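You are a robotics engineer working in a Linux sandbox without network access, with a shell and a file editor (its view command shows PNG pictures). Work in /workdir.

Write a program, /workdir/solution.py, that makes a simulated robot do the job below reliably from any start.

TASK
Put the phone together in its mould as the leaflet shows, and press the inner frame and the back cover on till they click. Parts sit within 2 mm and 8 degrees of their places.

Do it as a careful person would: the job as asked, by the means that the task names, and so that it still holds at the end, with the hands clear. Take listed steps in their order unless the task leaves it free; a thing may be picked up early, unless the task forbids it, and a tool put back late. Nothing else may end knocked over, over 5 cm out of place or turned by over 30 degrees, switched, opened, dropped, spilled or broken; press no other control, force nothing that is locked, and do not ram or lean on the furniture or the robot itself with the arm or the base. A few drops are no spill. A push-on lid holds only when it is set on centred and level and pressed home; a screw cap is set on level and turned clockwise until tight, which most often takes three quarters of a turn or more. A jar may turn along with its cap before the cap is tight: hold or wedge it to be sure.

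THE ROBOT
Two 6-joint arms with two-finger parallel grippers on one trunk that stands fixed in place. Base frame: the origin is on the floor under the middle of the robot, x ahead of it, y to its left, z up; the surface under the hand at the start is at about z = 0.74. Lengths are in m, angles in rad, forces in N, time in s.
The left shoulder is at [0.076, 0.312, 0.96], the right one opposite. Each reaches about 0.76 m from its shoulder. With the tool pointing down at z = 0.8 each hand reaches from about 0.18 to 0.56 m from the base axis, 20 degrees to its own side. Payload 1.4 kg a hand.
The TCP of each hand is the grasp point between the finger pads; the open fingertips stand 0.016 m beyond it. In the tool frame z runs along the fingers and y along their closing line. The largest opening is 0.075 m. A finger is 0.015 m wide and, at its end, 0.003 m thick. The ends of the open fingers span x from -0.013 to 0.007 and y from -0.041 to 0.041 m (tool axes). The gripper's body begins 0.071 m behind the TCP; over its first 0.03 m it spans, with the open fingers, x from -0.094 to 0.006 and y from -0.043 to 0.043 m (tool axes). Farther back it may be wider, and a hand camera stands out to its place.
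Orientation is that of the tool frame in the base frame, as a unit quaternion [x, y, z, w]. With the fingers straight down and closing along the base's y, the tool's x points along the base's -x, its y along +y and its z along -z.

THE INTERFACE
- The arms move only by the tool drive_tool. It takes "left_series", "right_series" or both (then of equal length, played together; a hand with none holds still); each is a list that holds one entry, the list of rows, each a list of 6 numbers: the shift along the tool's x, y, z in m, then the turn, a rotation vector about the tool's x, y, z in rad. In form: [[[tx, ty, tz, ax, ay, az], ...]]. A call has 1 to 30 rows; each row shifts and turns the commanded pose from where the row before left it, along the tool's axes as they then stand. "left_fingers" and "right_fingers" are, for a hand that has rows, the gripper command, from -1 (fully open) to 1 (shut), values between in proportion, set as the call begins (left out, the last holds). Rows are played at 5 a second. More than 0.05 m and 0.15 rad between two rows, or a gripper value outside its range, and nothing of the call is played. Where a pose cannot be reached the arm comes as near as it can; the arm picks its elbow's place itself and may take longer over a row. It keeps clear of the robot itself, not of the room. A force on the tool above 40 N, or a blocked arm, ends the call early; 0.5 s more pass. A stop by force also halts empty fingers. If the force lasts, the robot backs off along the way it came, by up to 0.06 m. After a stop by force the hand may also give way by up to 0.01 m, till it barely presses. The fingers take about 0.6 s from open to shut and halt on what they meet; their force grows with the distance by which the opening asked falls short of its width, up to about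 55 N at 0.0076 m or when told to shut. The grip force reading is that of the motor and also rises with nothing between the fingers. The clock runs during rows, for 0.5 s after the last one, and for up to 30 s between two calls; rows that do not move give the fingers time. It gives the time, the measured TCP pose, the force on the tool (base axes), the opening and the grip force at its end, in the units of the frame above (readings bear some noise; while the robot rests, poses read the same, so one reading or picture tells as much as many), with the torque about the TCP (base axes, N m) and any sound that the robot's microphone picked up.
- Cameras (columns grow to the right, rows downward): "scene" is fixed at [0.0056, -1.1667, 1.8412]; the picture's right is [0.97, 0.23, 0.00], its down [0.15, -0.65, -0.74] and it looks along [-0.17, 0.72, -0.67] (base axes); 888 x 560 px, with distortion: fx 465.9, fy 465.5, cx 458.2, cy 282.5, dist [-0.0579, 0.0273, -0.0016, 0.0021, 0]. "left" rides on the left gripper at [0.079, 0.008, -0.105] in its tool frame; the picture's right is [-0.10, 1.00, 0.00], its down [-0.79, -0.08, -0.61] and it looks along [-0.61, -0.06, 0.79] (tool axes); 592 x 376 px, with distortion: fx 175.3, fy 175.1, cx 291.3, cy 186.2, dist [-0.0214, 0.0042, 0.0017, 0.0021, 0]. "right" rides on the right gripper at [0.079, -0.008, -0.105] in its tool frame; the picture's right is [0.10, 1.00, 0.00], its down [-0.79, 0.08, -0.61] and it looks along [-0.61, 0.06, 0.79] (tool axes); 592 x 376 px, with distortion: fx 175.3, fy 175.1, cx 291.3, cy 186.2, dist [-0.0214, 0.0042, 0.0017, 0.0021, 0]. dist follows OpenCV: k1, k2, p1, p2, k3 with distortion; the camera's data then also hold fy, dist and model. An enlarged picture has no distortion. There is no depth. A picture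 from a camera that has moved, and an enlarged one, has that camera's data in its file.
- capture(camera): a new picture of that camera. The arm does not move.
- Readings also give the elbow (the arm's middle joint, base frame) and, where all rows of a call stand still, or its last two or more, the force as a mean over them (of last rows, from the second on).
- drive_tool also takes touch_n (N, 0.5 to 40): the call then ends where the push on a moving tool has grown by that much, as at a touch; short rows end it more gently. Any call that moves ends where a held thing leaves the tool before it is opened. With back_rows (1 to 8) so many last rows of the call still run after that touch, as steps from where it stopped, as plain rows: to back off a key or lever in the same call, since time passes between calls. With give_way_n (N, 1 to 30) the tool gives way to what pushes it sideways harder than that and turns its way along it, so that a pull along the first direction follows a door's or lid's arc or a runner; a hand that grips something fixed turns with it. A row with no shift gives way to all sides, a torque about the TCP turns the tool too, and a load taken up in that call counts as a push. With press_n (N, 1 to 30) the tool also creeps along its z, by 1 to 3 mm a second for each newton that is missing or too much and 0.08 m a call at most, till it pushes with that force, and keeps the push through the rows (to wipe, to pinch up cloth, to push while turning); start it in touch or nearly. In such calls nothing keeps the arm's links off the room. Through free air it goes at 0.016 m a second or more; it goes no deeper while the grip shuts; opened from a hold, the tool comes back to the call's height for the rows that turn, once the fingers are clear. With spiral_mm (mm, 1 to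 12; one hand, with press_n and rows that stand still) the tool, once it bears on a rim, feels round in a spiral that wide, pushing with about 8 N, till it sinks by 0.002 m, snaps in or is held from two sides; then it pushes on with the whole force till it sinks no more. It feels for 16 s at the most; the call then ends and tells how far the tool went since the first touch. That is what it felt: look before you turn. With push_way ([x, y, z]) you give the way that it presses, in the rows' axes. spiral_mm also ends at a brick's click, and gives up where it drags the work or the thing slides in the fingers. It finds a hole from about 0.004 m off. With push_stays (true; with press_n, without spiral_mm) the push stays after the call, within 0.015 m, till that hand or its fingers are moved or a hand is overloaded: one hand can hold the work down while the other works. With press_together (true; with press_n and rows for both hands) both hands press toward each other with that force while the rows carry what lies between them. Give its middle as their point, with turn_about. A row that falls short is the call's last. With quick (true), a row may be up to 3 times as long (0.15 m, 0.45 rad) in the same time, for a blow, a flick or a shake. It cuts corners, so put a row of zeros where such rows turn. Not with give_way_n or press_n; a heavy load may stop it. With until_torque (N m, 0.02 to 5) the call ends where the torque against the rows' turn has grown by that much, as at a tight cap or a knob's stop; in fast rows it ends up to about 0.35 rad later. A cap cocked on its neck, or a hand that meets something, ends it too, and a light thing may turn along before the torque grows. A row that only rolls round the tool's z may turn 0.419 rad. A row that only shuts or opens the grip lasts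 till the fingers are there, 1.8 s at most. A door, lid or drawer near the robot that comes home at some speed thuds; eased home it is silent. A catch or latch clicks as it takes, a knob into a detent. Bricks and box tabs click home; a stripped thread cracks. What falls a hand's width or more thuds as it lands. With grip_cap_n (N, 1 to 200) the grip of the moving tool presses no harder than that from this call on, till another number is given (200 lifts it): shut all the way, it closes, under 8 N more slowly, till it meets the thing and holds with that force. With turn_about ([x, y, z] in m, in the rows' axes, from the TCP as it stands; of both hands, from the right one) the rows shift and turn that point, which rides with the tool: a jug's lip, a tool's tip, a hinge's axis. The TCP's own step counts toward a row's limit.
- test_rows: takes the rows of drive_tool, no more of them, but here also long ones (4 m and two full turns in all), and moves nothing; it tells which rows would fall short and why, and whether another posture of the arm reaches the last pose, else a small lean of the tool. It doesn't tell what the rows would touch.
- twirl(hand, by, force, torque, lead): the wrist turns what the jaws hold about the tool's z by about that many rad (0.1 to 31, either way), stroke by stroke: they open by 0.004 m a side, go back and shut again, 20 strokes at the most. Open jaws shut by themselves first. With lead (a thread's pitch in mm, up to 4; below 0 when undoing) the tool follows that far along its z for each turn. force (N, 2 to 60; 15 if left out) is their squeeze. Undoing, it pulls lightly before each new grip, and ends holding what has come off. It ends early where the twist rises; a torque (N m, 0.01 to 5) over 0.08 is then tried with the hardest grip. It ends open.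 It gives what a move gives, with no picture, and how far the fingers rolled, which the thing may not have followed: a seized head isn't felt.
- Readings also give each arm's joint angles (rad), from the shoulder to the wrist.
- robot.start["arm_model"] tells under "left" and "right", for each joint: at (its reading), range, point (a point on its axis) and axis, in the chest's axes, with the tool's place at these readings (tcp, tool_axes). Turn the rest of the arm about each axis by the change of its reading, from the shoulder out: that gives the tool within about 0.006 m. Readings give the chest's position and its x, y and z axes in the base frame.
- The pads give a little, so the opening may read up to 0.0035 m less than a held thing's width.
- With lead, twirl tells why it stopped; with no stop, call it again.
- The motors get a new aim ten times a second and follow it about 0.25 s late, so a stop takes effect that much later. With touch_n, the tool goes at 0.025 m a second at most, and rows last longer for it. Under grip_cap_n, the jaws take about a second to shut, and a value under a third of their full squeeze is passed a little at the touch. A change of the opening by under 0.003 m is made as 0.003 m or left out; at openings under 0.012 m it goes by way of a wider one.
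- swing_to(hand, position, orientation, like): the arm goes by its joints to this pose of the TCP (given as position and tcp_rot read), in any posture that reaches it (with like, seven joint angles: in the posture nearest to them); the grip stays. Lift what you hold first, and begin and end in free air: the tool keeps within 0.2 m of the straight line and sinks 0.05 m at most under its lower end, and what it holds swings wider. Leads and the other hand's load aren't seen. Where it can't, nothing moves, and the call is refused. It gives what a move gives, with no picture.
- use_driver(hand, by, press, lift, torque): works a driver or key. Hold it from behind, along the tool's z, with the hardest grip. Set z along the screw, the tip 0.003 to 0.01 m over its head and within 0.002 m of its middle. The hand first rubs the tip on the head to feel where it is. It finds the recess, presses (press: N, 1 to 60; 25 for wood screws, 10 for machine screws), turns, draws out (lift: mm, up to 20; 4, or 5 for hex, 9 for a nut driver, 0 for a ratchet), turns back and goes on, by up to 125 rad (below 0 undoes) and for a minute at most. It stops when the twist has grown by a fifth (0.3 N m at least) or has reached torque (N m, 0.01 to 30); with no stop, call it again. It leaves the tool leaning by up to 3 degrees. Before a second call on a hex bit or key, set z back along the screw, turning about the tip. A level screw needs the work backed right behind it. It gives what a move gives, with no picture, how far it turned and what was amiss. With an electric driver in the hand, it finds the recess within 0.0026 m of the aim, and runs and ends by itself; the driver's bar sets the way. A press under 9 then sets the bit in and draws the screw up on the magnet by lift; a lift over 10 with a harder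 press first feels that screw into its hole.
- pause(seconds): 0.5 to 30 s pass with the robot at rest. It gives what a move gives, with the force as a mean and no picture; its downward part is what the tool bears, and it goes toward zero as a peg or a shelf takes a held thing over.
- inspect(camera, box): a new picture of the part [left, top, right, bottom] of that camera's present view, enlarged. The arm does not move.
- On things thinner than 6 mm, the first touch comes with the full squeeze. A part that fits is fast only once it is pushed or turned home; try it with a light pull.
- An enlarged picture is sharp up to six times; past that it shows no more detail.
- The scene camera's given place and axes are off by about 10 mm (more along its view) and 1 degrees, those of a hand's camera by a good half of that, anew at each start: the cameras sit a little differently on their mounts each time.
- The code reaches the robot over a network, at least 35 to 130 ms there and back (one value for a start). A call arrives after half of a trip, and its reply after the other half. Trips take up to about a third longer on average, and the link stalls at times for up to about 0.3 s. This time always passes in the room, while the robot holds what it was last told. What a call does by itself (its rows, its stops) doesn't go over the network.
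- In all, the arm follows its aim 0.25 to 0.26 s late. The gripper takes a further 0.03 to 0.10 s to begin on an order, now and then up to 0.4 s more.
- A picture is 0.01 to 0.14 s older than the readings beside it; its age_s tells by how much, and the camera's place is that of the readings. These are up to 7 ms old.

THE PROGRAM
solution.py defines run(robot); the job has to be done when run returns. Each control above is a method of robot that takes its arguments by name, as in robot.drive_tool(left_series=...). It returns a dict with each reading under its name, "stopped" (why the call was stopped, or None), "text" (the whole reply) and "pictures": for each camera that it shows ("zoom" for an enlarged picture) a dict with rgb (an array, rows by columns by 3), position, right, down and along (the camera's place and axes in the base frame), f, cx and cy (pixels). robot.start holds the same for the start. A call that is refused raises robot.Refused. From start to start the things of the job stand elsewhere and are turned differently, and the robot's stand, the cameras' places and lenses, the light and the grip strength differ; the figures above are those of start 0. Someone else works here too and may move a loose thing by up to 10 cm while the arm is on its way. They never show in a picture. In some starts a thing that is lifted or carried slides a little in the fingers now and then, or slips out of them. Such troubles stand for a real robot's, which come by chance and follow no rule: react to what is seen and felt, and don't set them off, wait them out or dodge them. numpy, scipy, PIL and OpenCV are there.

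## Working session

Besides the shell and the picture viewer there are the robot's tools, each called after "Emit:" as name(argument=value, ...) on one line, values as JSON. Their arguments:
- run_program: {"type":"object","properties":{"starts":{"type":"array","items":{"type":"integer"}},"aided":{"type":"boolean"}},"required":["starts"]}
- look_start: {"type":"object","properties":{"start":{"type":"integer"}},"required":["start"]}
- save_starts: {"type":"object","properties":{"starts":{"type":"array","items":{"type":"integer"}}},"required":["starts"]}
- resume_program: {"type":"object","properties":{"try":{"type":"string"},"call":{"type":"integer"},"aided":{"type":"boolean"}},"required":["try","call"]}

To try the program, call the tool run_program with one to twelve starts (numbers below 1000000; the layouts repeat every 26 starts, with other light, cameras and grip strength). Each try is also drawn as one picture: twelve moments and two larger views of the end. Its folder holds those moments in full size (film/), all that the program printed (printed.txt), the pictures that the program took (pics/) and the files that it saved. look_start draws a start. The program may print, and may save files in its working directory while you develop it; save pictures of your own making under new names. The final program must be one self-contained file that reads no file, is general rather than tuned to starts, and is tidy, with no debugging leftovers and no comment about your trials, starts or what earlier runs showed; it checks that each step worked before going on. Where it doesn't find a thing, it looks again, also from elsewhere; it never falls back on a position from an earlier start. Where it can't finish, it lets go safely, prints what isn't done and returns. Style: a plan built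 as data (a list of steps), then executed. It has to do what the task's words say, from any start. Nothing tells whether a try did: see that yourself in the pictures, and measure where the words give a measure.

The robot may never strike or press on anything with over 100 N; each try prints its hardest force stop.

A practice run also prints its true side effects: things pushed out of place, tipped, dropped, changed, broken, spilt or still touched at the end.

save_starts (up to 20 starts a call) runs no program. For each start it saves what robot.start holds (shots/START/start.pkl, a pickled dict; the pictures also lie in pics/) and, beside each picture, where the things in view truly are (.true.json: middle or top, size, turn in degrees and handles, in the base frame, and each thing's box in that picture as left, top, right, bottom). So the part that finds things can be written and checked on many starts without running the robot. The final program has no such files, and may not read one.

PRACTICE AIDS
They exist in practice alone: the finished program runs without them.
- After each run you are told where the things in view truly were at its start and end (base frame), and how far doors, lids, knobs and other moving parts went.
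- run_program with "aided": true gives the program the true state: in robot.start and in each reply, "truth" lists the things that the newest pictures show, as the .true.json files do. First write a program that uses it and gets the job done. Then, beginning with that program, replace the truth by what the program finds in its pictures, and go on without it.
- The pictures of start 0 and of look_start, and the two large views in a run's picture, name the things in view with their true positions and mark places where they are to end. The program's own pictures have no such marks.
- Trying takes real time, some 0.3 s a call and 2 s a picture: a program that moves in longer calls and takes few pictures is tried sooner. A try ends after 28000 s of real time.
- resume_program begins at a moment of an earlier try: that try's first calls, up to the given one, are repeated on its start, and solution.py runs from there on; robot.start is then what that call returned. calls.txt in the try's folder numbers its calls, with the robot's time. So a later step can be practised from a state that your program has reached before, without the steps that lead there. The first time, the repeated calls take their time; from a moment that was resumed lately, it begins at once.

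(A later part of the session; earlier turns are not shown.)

```bash
cd /workdir && cat src/40_arm.py src/90_dev.py
```

```text
# ---------------------------------------------------------------- one arm with its camera

class Trouble(Exception):
    """A step has not gone as it should; the text tells how."""


class Arm:
    """Moves by joint angles. Each joint sticks till its aim leads it by some slack, which is learnt on the way."""
    STIFFNESS = np.array([80, 80, 80, 10, 10, 10]) * 1000.0    # N mm / rad
    SLIP = np.array([0.18, 0.22, 0.22, 0.15, 0.15, 0.15]) * DEG
    SUBSETS = np.array(list(itertools.product((False, True), repeat=6)))[1:]

    def __init__(self, robot, side, work):
        self.robot, self.side = robot, side
        self.chain = Chain(robot.start, side)
        self.errors = Errors(self.chain, work)
        self.mount, self.lens = camera_mount(side), robot.start["pictures"][side]
        self.slack = np.outer((-1, 1), (0.35, 0.9, 0.6, 0.6, 0.45, 0.4)) * DEG
        self.read(robot.start)
        self.aim, self.sounds, self.sighted = self.q, [], False

    # -- readings

    def read(self, reply):
        T = pose(1000 * np.array(reply[self.side + "_position"]))
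        T[:3, :3] = Rotation.from_quat(reply[self.side + "_tcp_rot"]).as_matrix()
        angles = np.array(reply[self.side + "_joint angles"])[Chain.JOINTS]
        solved = self.chain.solve(T, angles)
        self.q = angles if solved is None else solved
        self.opening = 1000 * reply[self.side + "_grip_width"]
        self.reply = reply

    @property
    def at(self):
        """The joint readings without their play."""
        return self.q + self.errors.slop(self.q - self.aim)

    @property
    def tool(self):
        return self.errors.tool(self.at)

    @property
    def tip(self):
        return carry(self.tool, (0, 0, TIP))

    def room(self, T):
        return self.chain.room(self.errors.posture(T))

    def within_reach(self, T):
        """The pose T, leaning outward about the fingertips as far as it takes to be in reach."""
        tip = carry(T, (0, 0, TIP))
        out = tip - carry(inv(self.errors.frame()), self.chain.points[0])
        axis = unit(np.cross(out, (0, 0, 1)))
        leaning = (about(T, tip, axis * tilt) for tilt in np.arange(0, 40, 1.5) * DEG)
        return next((S for S in leaning if self.room(S) > 0), T)

    # -- moving

    def drive(self, aims, **options):
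        """Plays aims for the joints, one a row."""
        rows, last = [], self.chain.forward(self.aim)
        for aim in aims:
            target = self.chain.forward(aim)
            step = twist(inv(last) @ target)
            count = int(max(np.linalg.norm(step[:3]) / 45, np.linalg.norm(step[3:]) / 0.14)) + 1
            stations = [last @ pose(*(step * k / count).reshape(2, 3)) for k in range(count + 1)]
            rows += [(twist(inv(a) @ b) / (1000, 1000, 1000, 1, 1, 1)).tolist() for a, b in zip(stations, stations[1:])]
            last = target
        for first in range(0, len(rows), 30):
            self.read(self.robot.drive_tool(**{self.side + "_series": [rows[first:first + 30]]}, **options))
            self.sounds += [self.reply["sound"]] if self.reply.get("sound") else []
            if self.reply["stopped"]:
                reason = self.reply["stopped"]
                self.take_aim(self.q)
                raise Trouble(f"the {self.side} arm was stopped: {reason}")
        self.aim = aims[-1]

    def take_aim(self, aim):
        """Sets the aim afresh, where rows only add to it."""
        T = self.chain.forward(aim)
        self.read(self.robot.swing_to(hand=self.side, position=(T[:3, 3] / 1000).tolist(),
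                                      orientation=Rotation.from_matrix(T[:3, :3]).as_quat().tolist(),
                                      like=np.insert(aim, 2, 0).tolist()))
        self.aim = aim

    def follow(self, postures, extra=0.0, **options):
        """Leads the joints through postures and leaves them in the middle of their slack."""
        start = here = self.at
        lead, ways, aims = self.aim - start, np.zeros(6), []
        for q in postures:
            ways = np.where(np.abs(q - here) > 1e-5, np.sign(q - here), ways)
            lead = np.where(ways, self.slack[(ways > 0).astype(int), range(6)] + ways * extra, lead)
            aims.append(q + lead)
            here = q
        rest = np.where(ways, here + self.slack.mean(0), self.aim)
        self.drive(aims + aims[-1:] + [rest], **options)
        slid = (self.at - start) * ways > 0.1 * DEG
        for j in np.flatnonzero(slid & (np.sign(here - start) == ways)):
            side = int(ways[j] > 0)
            self.slack[side, j] += 0.5 * np.clip(aims[-1][j] - self.at[j] - self.slack[side, j], -DEG / 2, DEG / 2)
        return slid

    def path(self, start, goal, step):
        """Postures from one to another, with the tool's height changing evenly."""
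        ends = [self.chain.forward(q) for q in (start, goal)]
        change = twist(inv(ends[0]) @ ends[1])
        count = int(max(np.linalg.norm(change[:3]) / step, np.abs(goal - start).max() / 0.11)) + 1
        postures = []
        for share in np.arange(1, count) / count:
            q = start + share * (goal - start)
            T = self.chain.forward(q)
            T[2, 3] = ends[0][2, 3] + share * (ends[1][2, 3] - ends[0][2, 3])
            level = self.chain.solve(T, q)
            postures.append(q if level is None else level)
        return postures + [goal]

    def go(self, *poses, step=25.0, **options):
        """Moves the tool through poses in the work frame."""
        postures = [self.at]
        for T in poses:
            goal = self.errors.posture(T)
            if self.chain.room(goal) < -0.1:
                raise Trouble(f"the {self.side} arm cannot reach {T[:3, 3].round()}")
            postures += self.path(postures[-1], goal, step)
        last = postures[-1] - postures[-2]
        ease = [postures[-1] - share * last for share in (0.4, 0.12)] if step > 8 else []
        self.follow(postures[1:-1] + ease + postures[-1:], **options)

    def miss(self, goal, held):
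        """The shift and turn, in the axes of goal, that bring a frame that rides with the tool onto goal."""
        return -twist(inv(goal) @ self.tool @ held)

    def settle(self, goal, held, tolerance, tries=14):
        """Nudges as few joints as will do till a frame that rides with the tool lies within tolerance of goal."""
        extra = np.zeros(6)
        for _ in range(tries):
            miss = self.miss(goal, held) / tolerance
            if np.abs(miss).max() <= 1:
                return True
            at = self.at
            slopes = np.array([twist(inv(goal) @ self.errors.tool(at + e) @ held) for e in 1e-4 * np.eye(6)]).T
            slopes = (slopes / np.array(tolerance)[:, None] + miss[:, None]) / 1e-4
            options = []
            for joints in self.SUBSETS:
                turns = np.zeros(6)
                turns[joints] = np.linalg.lstsq(slopes[:, joints], miss, rcond=None)[0]
                left = np.abs(miss - slopes @ turns)
                scatter = ((slopes * self.SLIP * joints) ** 2).sum(1)
                options.append((np.log(left ** 2 + scatter + 1).sum() + 20 * (left - 0.7).clip(0).sum(), turns))
            turns = min(options, key=lambda option: option[0])[1]
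            count = int(np.abs(turns).max() / DEG) + 1
            slid = self.follow([at + turns * (k + 1) / count for k in range(count)], extra)
            extra = np.where(slid, 0, extra + 0.1 * DEG * (turns != 0))
        return np.abs(self.miss(goal, held) / tolerance).max() <= 1

    def fingers(self, opening):
        self.drive([self.aim], **{self.side + "_fingers": 1 - 2 * opening / WIDEST})

    # -- looking

    def picture(self, points, margin=4):
        """An enlarged picture of points in the camera's frame, as far as they are in view."""
        height, width = self.lens["rgb"].shape[:2]
        size = np.array([width, height])
        uv = (self.lens["cx"], self.lens["cy"]) + self.lens["f"] * points[:, :2] / points[:, 2:].clip(1)
        low, high = (uv.min(0) - margin).clip(0, size), (uv.max(0) + margin).clip(0, size)
        half = size / 2 * np.clip(((high - low) / size).max(), 1 / 6, 1)
        middle = ((low + high) / 2).clip(half, size - half)
        box = np.rint(np.r_[middle - half, middle + half]).astype(int).tolist()
        return Picture(self.robot.inspect(camera=self.side, box=box)["pictures"]["zoom"])

    def in_view(self, points):
        """Which points in the camera's frame the picture shows."""
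        height, width = self.lens["rgb"].shape[:2]
        within = np.abs(points[:, :2]) * self.lens["f"] < points[:, 2:] * (width / 2, height / 2)
        return within.all(1) & ~hidden(points, np.zeros(3), self.solids)

    @property
    def solids(self):
        return placed(hand_solids(self.opening), inv(self.mount))

    def calibrate(self):
        """Finds how the camera sits from where it sees the fingers."""
        found = Fit(inv(camera_mount(self.side)), doubt=covariance([5, 5, 5, 0.008, 0.008, 0.008]))
        for opening in (WIDEST, 36):
            self.fingers(opening)
            model, prior = finger_edges(self.opening), found
            sight = Sight([self.picture(carry(prior.T, model.corners[:, 0]), 20 if opening > 50 else 4)], np.eye(4), [])
            if opening > 50:
                starts = [sight.search(model, pose((0, 0, depth)) @ prior.T, 13, cell=1) for depth in range(-12, 13, 4)]
                found = max((sight.fit(model, T, prior.doubt, (2.5, 1.5, 0.8, 0.5), prior.T) for T in starts),
                            key=lambda f: f.count)
            else:
                found = sight.fit(model, prior.T, prior.doubt, (0.8, 0.5, 0.4))
            if found.share < 0.6:
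                return False
        self.mount = inv(found.T)
        return True


import pickle, time, traceback
np.set_printoptions(precision=2, suppress=True, linewidth=220)
D6 = np.array([1, 1, 1, 1 / DEG, 1 / DEG, 1 / DEG])
LOG, LOOKS = [], []


def note(*words):
    def show(w):
        if isinstance(w, (float, np.floating)):
            return "%.2f" % w
        if isinstance(w, np.ndarray) and w.shape == (6,):
            return "[" + " ".join("%.2f" % v for v in w * D6) + "]"
        if isinstance(w, (list, tuple)):
            return "(" + " ".join(show(v) for v in w) + ")"
        return str(w)
    LOG.append(" ".join(show(w) for w in words))
    with open("log.txt", "a") as f:
        f.write(LOG[-1] + "\n")


def pack(sight):
    return dict(T=sight.T, solids=sight.solids, pictures=[
        dict(f=p.f, cx=p.centre[0], cy=p.centre[1], png=cv2.imencode(".png", p.rgb.astype(np.uint8))[1]) for p in sight.pictures])


def note_look(bench, sight, found, spread, model, by_mould):
    arm = bench.active
    tool = inv(found.T) @ inv(arm.mount @ sight.T)
    tip = carry(tool, (0, 0, TIP))
    surprise = tip - carry(inv(arm.mount @ sight.T), (0, 0, TIP))
    LOOKS.append(dict(pack(sight), found=vars(found), tool=tool, mount=arm.mount, side=arm.side, opening=arm.opening, q=arm.q, aim=arm.aim,
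                      held=bench.held and bench.held.name, in_hand=bench.in_hand, model=vars(model), mould=bench.mould, by_mould=by_mould, parts=[], x=arm.errors.x, fitted=[p.name for p in bench.fitted]))
    note(f"  look{len(LOOKS) - 1} {arm.side[0]}{'M' if by_mould else ' '} t={arm.reply['time_s']:.0f}", found.share, found.count, "tip", tip.round(2), "surprise", surprise.round(2), "sd", spread[:3].round(1))


def note_part(bench, sight, part, model, found):
    LOOKS[-1]["parts"].append(dict(name=part.name, model=vars(model), found=vars(found), eye=sight.T))


def save_looks():
    pickle.dump(LOOKS, open("looks.pkl", "wb"))


def save_state(bench):
    pass
```

```bash
cd /workdir && cat src/50_bench.py src/60_job.py
```

```text
# ---------------------------------------------------------------- the bench as the cameras see it

def raised(T, height):
    return pose((0, 0, height)) @ T


def levelled(T, z):
    return flat(*T[:2, 3], z, yaw_of(T))


def narrowing(reach, least=0.4):
    """The reaches for a fit that begins with this one."""
    return [*np.geomspace(max(reach, 0.8), least, int(np.log(max(reach, 0.8) / least) / 0.45) + 2), least]


class Bench:
    """Keeps track of the arms, the mould and the parts."""
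    TRANSIT = 28.0    # the height at which the fingertips pass over everything on the mat

    def __init__(self, robot):
        self.robot = robot
        self.mats = self.find_mats()
        self.arms = [Arm(robot, side, self.mats[0]) for side in ("right", "left")]
        self.active, self.mould = None, None
        self.loose, self.fitted = {}, []        # the poses of the loose parts, and the parts that are in the mould
        self.held, self.in_hand = None, None    # the part in the active hand and its pose in the tool's frame

    # -- taking bearings

    def find_mats(self):
        """Rough work frames from the first pictures, the likeliest first."""
        found = []
        for name, data in self.robot.start["pictures"].items():
            eye = from_axes([data["right"], data["down"], data["along"]], 1000 * np.array(data["position"]))
            solids = [] if name == "scene" else placed(hand_solids(WIDEST), inv(camera_mount(name)))
            found.append(Sight([Picture(data)], inv(eye), solids).locate(
                MAT_EDGE, MAT_PAINT, np.array([450.0, 0]), 420, 740 - TABLE, np.arange(-np.pi, 0, 3 * DEG), 0.08)[0])
        return [f.T for f in sorted(found, key=lambda f: -f.share)]

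    def acquire(self, arm):
        """Finds the mat with this arm's camera, and how that camera sits."""
        known, calibrated = [other.errors.frame() for other in self.arms if other.sighted], False
        for point in ((0, 0), (70, -40), (-70, -40), (0, 60)):
            for frame in known + self.mats:
                arm.errors = Errors(arm.chain, frame)
                arm.go(self.viewpoint(arm, point, 150))
                calibrated = calibrated or arm.calibrate()
                arm.fingers(WIDEST)
                eye = inv(arm.tool @ arm.mount)
                sight = Sight([arm.picture(carry(eye, area(-330, 330, -220, 220, MAT)))], eye, arm.solids)
                rough = sight.locate(MAT_EDGE, MAT_PAINT, np.zeros(2), 150, 0, np.arange(-20, 21) * DEG, 0.12)[0].T
                found = sight.fit(MAT_EDGE, rough, [30, 30, 10, 0.04, 0.04, 0.1], narrowing(25, 0.8))
                note("acquire", arm.side, calibrated, twist(inv(camera_mount(arm.side)) @ arm.mount), found.share, found.count, twist(rough), twist(found.T))
                if calibrated and found.share > 0.6 and found.count > 150:
                    arm.errors = Errors(arm.chain, levelled(frame @ found.T, frame[2, 3]))
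                    arm.errors.expect(arm.q, arm.q - arm.aim)
                    arm.errors.learn(arm.q, arm.q - arm.aim, inv(arm.mount @ eye @ found.T), found.doubt)
                    arm.sighted = True
                    return
        raise Trouble("the mat was not found")

    def obstacles(self, without=None):
        poses = {**{part: self.mould @ part.seat for part in self.fitted}, **self.loose}
        return [solid for part, T in poses.items() if part is not without for solid in placed([part.solid], T)]

    def guides(self):
        return [] if self.mould is None else placed(GUIDES, self.mould)

    def unhidden(self, model, T, eye, without=None):
        """What of a model at T neither the guides nor the parts hide from the eye."""
        points = carry(T, model.seen_from(carry(inv(T), eye)))
        return model[~hidden(points, eye, self.guides(), -0.3) & ~hidden(points, eye, self.obstacles(without), 0.7)]

    def look(self, *details, by_mould=False):
        """Takes the active hand's bearings from the mat or the mould. details: sets of points to be seen enlarged."""
        arm = self.active
        tool, doubt = arm.errors.expect(arm.q, arm.q - arm.aim)
        eye, solids = inv(tool @ arm.mount), arm.solids
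        if self.held:
            solids = solids + placed([self.held.solid - (0, 0, 0, 0.8)], inv(arm.mount) @ self.in_hand)
        spread = np.sqrt(np.diag(doubt))
        reach = max(3 * spread[:3].max(), 5)
        models = [MOULD.moved(self.mould), CHASSIS.moved(self.mould)] if by_mould else [MAT_EDGE]
        models = [self.unhidden(model, np.eye(4), inv(eye)[:3, 3]) for model in models]
        points = carry(eye, models[0].corners[:, 0])
        points = points[arm.in_view(points)]
        if len(points) < 25:
            raise Trouble("the camera has nothing to take its bearings from")
        pictures = [arm.picture(p, reach) for p in [points] + [carry(eye, d) for d in details]]
        sight = Sight(pictures, eye, solids)
        T = sight.search(models[0], np.eye(4), reach, max(3 * spread[5], 1.5 * DEG), reach / 7)
        found = sight.fit(models[0], T, doubt, narrowing(reach / 2, 0.8), np.eye(4))
        if by_mould:
            found = sight.fit(join(models), found.T, doubt, (0.7, 0.5, 0.4), np.eye(4))
        note_look(self, sight, found, spread, join(models), by_mould)
        if found.share < 0.45 or found.count < 40:
            raise Trouble(f"the {'mould' if by_mould else 'mat'} was not made out")
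        arm.errors.learn(arm.q, arm.q - arm.aim, inv(found.T) @ tool, found.doubt)
        return Sight(pictures, eye @ found.T, arm.solids)

    def find_mould(self, sight):
        """Looks for the mould all over the mat."""
        self.mould, fits = None, []
        turns = np.arange(-np.pi / 2, np.pi / 2, 2 * DEG)
        rough = sight.locate(PLATE, PLATE_PAINT, np.zeros(2), 170, 0, turns, 0.3)[0].T
        for T in (rough, rough @ flat(0, 0, 0, np.pi)):
            doubt = [10, 10, 1, 0.005, 0.005, 0.1]
            T = sight.fit(MOULD, T, doubt, narrowing(5, 0.8)).T
            fits.append(sight.fit(MOULD + CHASSIS, T, doubt, (0.7, 0.5, 0.4)))
        best = max(fits, key=lambda f: f.count)
        note("mould", [(f.share, f.count) for f in fits], twist(best.T))
        if best.count < 200:
            raise Trouble("the mould was not found")
        self.mould = levelled(best.T, 0)

    # -- getting about

    def use(self, arm):
        if arm is not self.active:
            self.park()
            self.active = arm
        if not arm.sighted:
            self.acquire(arm)
        return arm

    def parking(self, arm):
        return arm.chain.solve(pose((250, np.sign(arm.chain.points[0, 1]) * 440, 970)) @ DOWN)

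    def park(self):
        arm, self.active = self.active, None
        if arm:
            if arm.sighted:
                self.rise(arm, 70)
            arm.follow(arm.path(arm.at, self.parking(arm), 40))

    def rise(self, arm, height):
        """Straight up, till the fingertips are at least at this height."""
        if arm.tip[2] < height - 3:
            first = [raised(arm.tool, k) for k in (1.5, 4, 8) if arm.tip[2] + k < min(height - 2, 18)]
            arm.go(*map(arm.within_reach, first + [raised(arm.tool, height - arm.tip[2])]), step=15)

    def travel(self, goal, height=TRANSIT):
        """Up, across and down to a tool pose."""
        arm = self.active
        tip = carry(goal, (0, 0, TIP))
        if np.linalg.norm(tip[:2] - arm.tip[:2]) > 12 or np.linalg.norm(twist(inv(goal) @ arm.tool)[3:]) > 0.2:
            self.rise(arm, height)
            arm.go(arm.within_reach(raised(goal, max(height - tip[2], 0))))
            if tip[2] >= height - 3:
                return
        arm.go(goal, step=7)

    def viewpoint(self, arm, point, height):
        """A tool pose with the fingertips at about this height from which the camera has a clear view of a point."""
        axis = carry(inv(arm.errors.frame()), arm.chain.points[0])[:2]
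        out = np.array(point[:2]) - axis
        distance = np.clip(np.linalg.norm(out) - 0.38 * (height + 121) + 79, 200, 420)
        tilt = max(np.arctan2(np.linalg.norm(out) - distance + 79, height + 121) - 21 * DEG, 0)
        above = flat(*(axis + unit(out) * distance), height + TIP, np.arctan2(out[1], out[0]))
        return arm.within_reach(above @ pose(turn=(0, -0.8 * tilt, 0)) @ DOWN)

    def nearest_arm(self, point):
        frame = next((arm.errors.frame() for arm in self.arms if arm.sighted), self.mats[0])
        return min(self.arms, key=lambda arm: np.linalg.norm((carry(frame, point) - arm.chain.points[0])[:2]))

    # -- the parts

    def survey(self, x, y):
        """A sight of the bench round a point, with that point."""
        arm = self.use(self.nearest_arm((x, y, 0)))
        arm.fingers(WIDEST)
        self.travel(self.viewpoint(arm, (x, y), 150))
        quarters = [area(x, x + 115 * a, y, y + 125 * b, PEDESTAL, 2) for a, b in CORNERS]
        return self.look(*quarters), np.array([x, y], float)

    def candidates(self, part, surveys, turn):
        """Where the part may lie, the likeliest first."""
        model, found = part.edges, []
        scale = np.clip(30 / model.radius, 0.5, 1.8)
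        step = 1.5 / scale / model.radius
        yaws = yaw_of(self.mould) + (np.arange(-turn, turn + step / 2, step) if part.symmetry else np.zeros(1))
        paint = part.paint + [(BLUE, ring(part.size[0] + 7, part.size[1] + 7, 0))]
        for sight, middle in surveys:
            for corner in CORNERS:
                found += [(sight, f) for f in sight.locate(model, paint, middle + 60 * np.array(corner), 62, PEDESTAL, yaws, scale)]
        found = sorted(found, key=lambda pair: -pair[1].share)[:8]
        fits = [(f.share, self.measure(sight, part, f.T, 1 / scale + 1, [3, 3, 0.5, 0.005, 0.005, 0.05], log=False)) for sight, f in found]
        return sorted((Fit(f.T, (share + f.share) / 2) for share, f in fits), key=lambda f: -f.share)

    def box(self, part, T, margin=0.0):
        w, h = np.array(part.size[:2]) / 2 + margin
        return carry(T, np.r_[area(-w, w, -h, h, 0, 2), area(-w, w, -h, h, part.size[2], 2)])

    def measure(self, sight, part, T, reach, doubt, model=None, log=True):
        """Fits a part that lies within reach of T."""
        model = self.unhidden(part.edges if model is None else model, T, inv(sight.T)[:3, 3], part)
        if len(model.cues) < 12:
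            return Fit(T)
        doubt = np.array(doubt) * (1, 1, 1, 1, 1, 1 if part.symmetry else 1e-3)
        start = sight.search(model, T, reach, 2 * doubt[5], max(reach / 10, 0.3)) if reach > 1 else T
        found = sight.fit(model, start, doubt, narrowing(max(reach / 6, min(reach, 1))), T)
        if log:
            note_part(self, sight, part, model, found)
        return found


# ---------------------------------------------------------------- handling the parts

@dataclass
class Grip:
    """spot: in the part's frame, a level frame between the fingertips with y across the jaws; tool: the tool's pose there."""
    arm: Arm
    spot: np.ndarray
    tool: np.ndarray
    width: float
    cost: float = 0.0


class Hands(Bench):
    HOVER = 2.7    # how far above its seat a part is let go, if the fingers have room

    def headroom(self, part, tool, width):
        """How far above its seat the fingers can open round a part. tool: their pose in the part's frame."""
        seat, solids = self.mould @ part.seat, self.guides() + self.obstacles(part)
        solids += placed([block(0, 0, 150, 68, -9, RIB_TOP)], self.mould)
        points = carry(seat @ tool, finger_points(width, width + 2.5))
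        return next((h for h in np.arange(self.HOVER, 12, 0.4) if gap(points + (0, 0, h), solids) > 0.6), 12)

    def choose_grip(self, part):
        x, y, *size = part.core or (0, 0, *part.size[:2])
        ends, options = (self.loose[part], self.mould @ part.seat), []
        for arm, quarter in itertools.product(self.arms, range(4)):
            length, width = size[quarter % 2], size[1 - quarter % 2]
            if width > WIDEST - 5:
                continue
            for tilt in np.arange(0, 31, 3) * DEG:
                lean = pose((0, 0, 2.5 * np.sin(tilt)), (0, -tilt, 0)) @ pose((0, 0, TIP)) @ DOWN
                middle = flat(x, y, part.low, quarter * np.pi / 2)
                room = min(arm.room(raised(T @ middle @ lean, h)) for T in ends for h in (0, 15))
                if room < 0.03:
                    continue
                for shift in np.arange(-3, 3.1, 1) * np.clip(length / 9, 1, 2):
                    spot = middle @ pose((shift - 0.7 + 8 * np.sin(tilt), 0, 0))
                    cost = (self.headroom(part, spot @ lean, width) + 0.12 * tilt / DEG + 6 * abs(shift) / length
                            + 8 * max(0.25 - room, 0) + 0.3 * (arm is not self.active))
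                    options.append(Grip(arm, spot, spot @ lean, width, cost))
                if room > 0.25:
                    break
        if not options:
            raise Trouble(f"the {part.name} is out of reach")
        return min(options, key=lambda grip: grip.cost)

    def see_loose(self, part, reach):
        T = self.loose[part]
        found = self.measure(self.look(self.box(part, T, reach)), part, T, reach, [3, 3, 0.3, 0.005, 0.005, 0.05])
        note("  part", found.share, found.count, twist(found.T))
        if found.share < 0.5:
            raise Trouble(f"the {part.name} is not where it was")
        self.loose[part] = levelled(found.T, T[2, 3])

    def pick(self, part, grip):
        arm, tips = self.use(grip.arm), inv(grip.tool) @ grip.spot
        arm.fingers(min(grip.width + 10, WIDEST))
        self.travel(raised(self.loose[part] @ grip.tool, 18))
        self.see_loose(part, 8)
        tolerance = np.array([0.8, 0.8, 0.35, 0.6 / (grip.width + 15), 1.5 * DEG, 1.5 * DEG])
        for height in (7, 0):
            goal = raised(self.loose[part] @ grip.spot, height)
            arm.go(goal @ inv(tips), step=4)
            arm.settle(goal, tips, tolerance * (2 if height else 1))
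            self.see_loose(part, 2.5)
        for _ in range(6):
            goal = self.loose[part] @ grip.spot
            if np.abs(arm.miss(goal, tips) / tolerance).max() < 1.4:
                break
            arm.settle(goal, tips, tolerance)
            self.see_loose(part, 2.5)
        note("  closing at", -arm.miss(self.loose[part] @ grip.spot, tips))
        T = self.loose[part]
        arm.fingers(0)
        sight = self.look(self.box(part, T, 5))
        found = self.measure(sight, part, T, 6, [2, 2, 0.1, 0.02, 0.02, 0.05])
        note("  gripped", arm.opening, found.share, found.count, twist(inv(T) @ found.T), "tips in part", twist(inv(found.T) @ arm.tool @ tips))
        self.held, self.in_hand = part, inv(arm.tool) @ found.T
        del self.loose[part]
        self.rise(arm, self.TRANSIT)
        self.see_held(False)

    def see_held(self, by_mould=True):
        arm, part = self.active, self.held
        sight = self.look(self.box(part, arm.tool @ self.in_hand, 3), by_mould=by_mould)
        T = arm.tool @ self.in_hand
        found = self.measure(sight, part, T, 1.5, [1, 1, 0.02, 0.003, 0.003, 0.02])
        note("  held", arm.opening, found.share, found.count, "moved", twist(inv(T) @ found.T), "to seat", twist(inv(self.mould @ part.seat) @ T))

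    def place(self, grip):
        arm, part = self.active, self.held
        seat = self.mould @ part.seat
        self.travel(raised(seat, 16) @ inv(self.in_hand))
        self.see_held()
        height = self.headroom(part, inv(self.in_hand), grip.width)
        tolerance = np.array([0.25, 0.25, 0.7, 1.2 / part.size[1], 1.2 / part.size[0], 0.4 / max(part.size)])
        tolerance[3:] = tolerance[3:].clip(0.2 * DEG, 2 * DEG)
        arm.go(raised(seat, height + 3) @ inv(self.in_hand), step=4)
        self.see_held()
        goal = raised(seat, height)
        arm.go(goal @ inv(self.in_hand), step=2)
        for _ in range(8):
            t = arm.reply["time_s"]
            ok = arm.settle(goal, self.in_hand, tolerance)
            note("  settled", ok, arm.reply["time_s"] - t, height)
            self.see_held()
            if np.abs(arm.miss(goal, self.in_hand) / tolerance).max() < 1.5:
                break
        note("  RELEASE", part.name, -arm.miss(seat, self.in_hand))
        arm.fingers(np.ceil(grip.width + 2))
        self.held = None
        self.fitted.append(part)
        for k in range(2):
            sight = self.look(self.box(part, seat, 4), by_mould=True)
            found = self.measure(sight, part, seat, 3, [2, 2, 0.05 if part in INNER_PARTS else 2, 0.01, 0.01, 0.05])
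            note("  RESULT", found.share, found.count, twist(inv(seat) @ found.T))
            if k == 0:
                self.rise(arm, self.TRANSIT)
                arm.fingers(WIDEST)
                arm.go(arm.within_reach(arm.tool @ pose((-60, 0, 0))))


def run(robot):
    try:
        bench = Hands(robot)
        for arm in bench.arms:
            arm.take_aim(arm.q)
            arm.follow(arm.path(arm.at, bench.parking(arm), 40))
        surveys = [bench.survey(x, 0) for x in (0, -140, 140)]
        bench.find_mould(surveys[0][0])
        for part in INNER_PARTS + [FRAME, COVER]:
            found = bench.candidates(part, surveys, 12 * DEG)
            note(part.name, [(f.share, *f.T[:2, 3], yaw_of(f.T) / DEG) for f in found[:3]])
            bench.loose[part] = levelled(found[0].T, PEDESTAL)
        for part in INNER_PARTS + [FRAME]:
            grip = bench.choose_grip(part)
            note("PICK", part.name, grip.arm.side, twist(grip.spot), np.arccos(-grip.tool[2, 2]) / DEG, grip.cost)
            bench.pick(part, grip)
            bench.place(grip)
        save_state(bench)
    except Exception:
        note(traceback.format_exc())
    finally:
        save_looks()
        print(LOG[-1][-300:])
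```

```bash
cd /workdir && ls runs/015_start8 runs/015_start8/film && tail -5 runs/015_start8/calls.txt && cat dev/v.py dev/common.py && tail -30 runs/015_start8/log.txt
```

```text
runs/015_start8:
calls.txt
film
film.png
log.txt
looks.pkl
pics
printed.txt
solution.py

runs/015_start8/film:
00_0s.png
01_43s.png
02_82s.png
03_119s.png
04_168s.png
05_210s.png
06_292s.png
07_361s.png
08_495s.png
09_680s.png
10_754s.png
11_842s.png
768 837.6 s drive_tool
769 838.5 s drive_tool
770 841.1 s drive_tool
771 841.3 s inspect
772 841.5 s inspect
"""v.py run k1 k2 ... : close-ups of looks (km = mould picture, kN.i picture i)"""
from common import *
def load(run):
    L=pickle.load(open(glob.glob(f'runs/{run}*/looks.pkl')[0] if not run.endswith('pkl') else run,'rb'))
    return L
def pics(l): return [Picture(dict(p,rgb=cv2.imdecode(p['png'],1))) for p in l['pictures']]
if __name__=='__main__':
    L=load(sys.argv[1]);ims=[];plain='-p' in sys.argv;K=2 if '-2' in sys.argv else 1
    for a in [a for a in sys.argv[2:] if a[0]!='-']:
        k,_,i=a.partition('.');l=L[int(k)];p=pics(l)[int(i or -1)]
        im=cv2.resize(p.rgb.astype(np.uint8),None,fx=K,fy=K,interpolation=cv2.INTER_CUBIC)
        if not plain:
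            if i=='0': draw(p,Edges(**l['model']) if 'model' in l else MOULD+CHASSIS,l['T']@l['found']['T'],l['solids'],(0,255,0),im,K)
            for q in l['parts']: draw(p,Edges(**q['model']),q['eye']@q['found']['T'],(),(255,0,0),im,K)
        cv2.putText(im,a,(3,16),0,.6,(255,255,0),2);ims.append(im)
    sheet(ims,'pics/a.png',3 if K==1 else 2)
import glob,pickle,sys,time,os
os.chdir('/workdir')
import numpy as np
np.set_printoptions(precision=2,suppress=True,linewidth=220)
def source(upto=89): return ''.join(open(f).read() for f in sorted(glob.glob('/workdir/src/*.py')) if int(f.split('/')[-1][:2])<=upto)
exec(compile(source(),'src','exec'),globals())
def read_cam(c): return from_axes([c['right'],c['down'],c['along']],1000*np.array(c['position']))
def loadex(path,pre=''):
    V={}
    log,mv=pickle.load(open(path,'rb'))
    for tag,P,r in log:
        c=r['pictures']['zoom'];c['reply']={k:v for k,v in r.items() if k not in('pictures','text')}
        V.setdefault(pre+tag,[]).append(c)
    return V
def draw(p,model,T,solids=(),col=(255,0,0),im=None,k=2):
    if im is None: im=cv2.resize(p.rgb.astype(np.uint8),None,fx=k,fy=k,interpolation=cv2.INTER_CUBIC)
    P=carry(T,model.seen_from(inv(T)[:3,3]));P=P[~hidden(P,np.zeros(3),solids)&p.shows(P)]
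    for u in p.project(P):
        cv2.circle(im,tuple(np.rint(((u+.5)*k-.5)*16).astype(int).tolist()),14,col,-1,cv2.LINE_AA,4)
    return im
def sheet(ims,out,cols=3):
    h=max(i.shape[0] for i in ims);w=max(i.shape[1] for i in ims);W=np.zeros((h*((len(ims)+cols-1)//cols),w*cols,3),np.uint8)
    for k,i in enumerate(ims): W[k//cols*h:k//cols*h+i.shape[0],k%cols*w:k%cols*w+i.shape[1]]=np.nan_to_num(i).clip(0,255)
    cv2.imwrite(out,W[...,::-1])
D6=np.array([1,1,1,1/DEG,1/DEG,1/DEG])
  look116 lM t=774 0.78 300 tip [ -7.56 -20.32   8.46] surprise [-0.31  0.49 -0.  ] sd [0.4 0.4 0.4]
  RESULT 0.86 185 [0.18 -0.27 -0.01 -0.28 0.07 0.13]
  look117 lM t=780 0.75 260 tip [ 50.05 -19.07  41.45] surprise [ 0.09 -0.62 -0.91] sd [1.3 1.2 1.2]
  RESULT 0.81 174 [-0.63 -0.24 -0.01 -0.56 0.69 0.12]
PICK inner frame left [-0.70 0.00 0.50 0.00 0.00 0.00] 0.00 2.70
  look118 l  t=786 0.96 238 tip [-145.95   87.05   19.83] surprise [2.25 0.15 2.22] sd [1.3 1.5 1.1]
  part 0.83 248 [-148.10 85.29 -3.88 -0.07 -0.05 -0.03]
  look119 l  t=794 0.96 215 tip [-148.4    85.22    4.25] surprise [ 0.13 -0.08 -0.25] sd [0.5 0.7 0.7]
  part 0.80 239 [-147.96 85.34 -4.12 -0.10 -0.01 -0.08]
  look120 l  t=798 0.96 198 tip [-150.17   84.99   -2.14] surprise [-0.93  0.18  0.28] sd [0.5 0.7 0.6]
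  part 0.79 235 [-148.03 85.28 -4.04 -0.09 0.01 -0.07]
  look121 l  t=804 0.96 201 tip [-148.82   85.46   -2.36] surprise [-0.61  0.76 -0.13] sd [0.4 0.5 0.5]
  part 0.80 238 [-148.04 85.36 -4.17 -0.08 0.05 -0.08]
  closing at [-0.08 0.11 0.14 0.01 -0.30 -0.06]
  look122 l  t=806 0.96 192 tip [-148.61   85.84   -1.89] surprise [ 0.43 -0.18  0.09] sd [0.4 0.5 0.5]
  gripped 66.70 0.68 192 [0.15 0.46 -0.07 -0.04 0.49 -0.20] tips in part [-0.72 0.01 1.17 0.19 -0.80 0.13]
  look123 l  t=809 0.96 228 tip [-149.24   84.44   26.01] surprise [-0.17 -0.23 -0.19] sd [0.6 0.8 0.8]
  held 66.70 0.63 179 moved [-0.00 0.05 -0.00 -0.01 0.01 -0.03] to seat [-148.29 104.70 20.33 -0.17 0.53 -0.33]
  look124 lM t=814 0.98 172 tip [ -1.81 -20.88  20.  ] surprise [-1.42 -0.02 -2.11] sd [1.3 1.2 0.9]
  held 66.70 0.61 175 moved [-0.38 -0.11 -0.00 -0.05 -0.19 0.18] to seat [-0.94 -0.73 14.33 -0.27 0.22 -0.03]
  look125 lM t=816 0.94 192 tip [ -0.37 -19.45  14.8 ] surprise [ 0.72  0.21 -0.05] sd [0.5 0.5 0.6]
  held 66.70 0.62 178 moved [-0.34 -0.11 -0.00 -0.04 -0.17 0.17] to seat [0.51 0.71 9.13 0.19 0.02 0.27]
  settled True 15.10 2.70
  look126 lM t=833 0.94 201 tip [ -0.7  -19.92   8.56] surprise [0.21 0.32 0.65] sd [0.6 0.6 0.6]
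  held 66.70 0.62 177 moved [-0.26 -0.09 -0.00 -0.03 -0.06 0.14] to seat [0.18 0.24 2.89 0.39 -0.18 -0.06]
  RELEASE inner frame [0.18 0.24 2.89 0.39 -0.18 -0.06]
  look127 lM t=835 0.94 219 tip [ -0.74 -19.85   8.41] surprise [ 0.02 -0.91 -0.21] sd [0.4 0.4 0.4]
  RESULT 0.76 225 [0.53 0.01 0.52 -0.29 -0.14 0.07]
  look128 lM t=841 0.88 153 tip [ 53.97 -21.61  20.59] surprise [-1.49  0.19 -1.11] sd [1.5 1.2 1.5]
  RESULT 0.66 168 [1.76 0.08 -0.15 -0.27 0.99 -0.03]
```

View /workdir/start0/pics/000_scene.png

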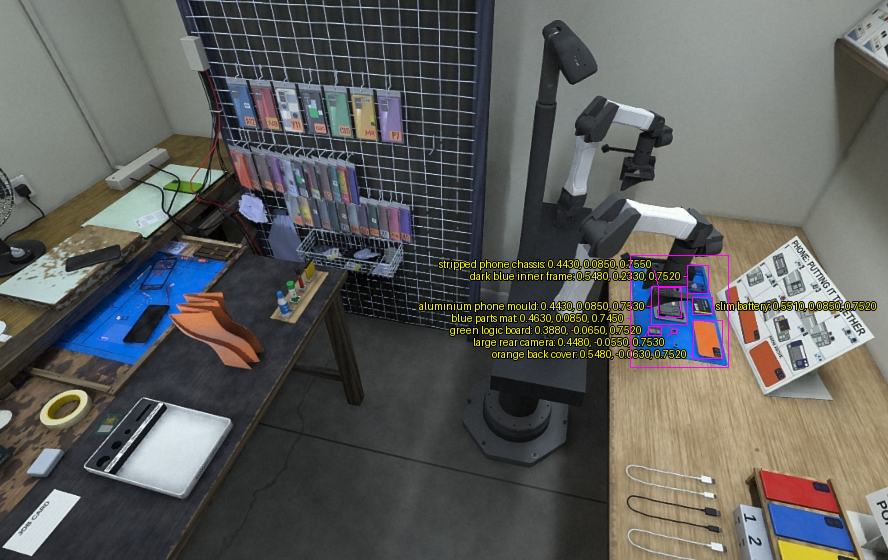

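```bash
cd /workdir && ls pics runs && python3 dev/v.py 015_start8 126 127 127.0 128 128.0 122 -p && cat runs/015_start8/printed.txt | tail -30
```

```text
pics:
a.png
fing.png
parts_a.png
parts_b.png
parts_c.png
stair.png

runs:
002_start1
004_start0
005_start0
006_start4
007_start4
008_start5
008_start8
009_start5
010_start5
011_start5
012_start5
012_start8
013_start8
014_start5
015_start5
015_start8
  RESULT 0.66 168 [1.76 0.08 -0.15 -0.27 0.99 -0.03]
```

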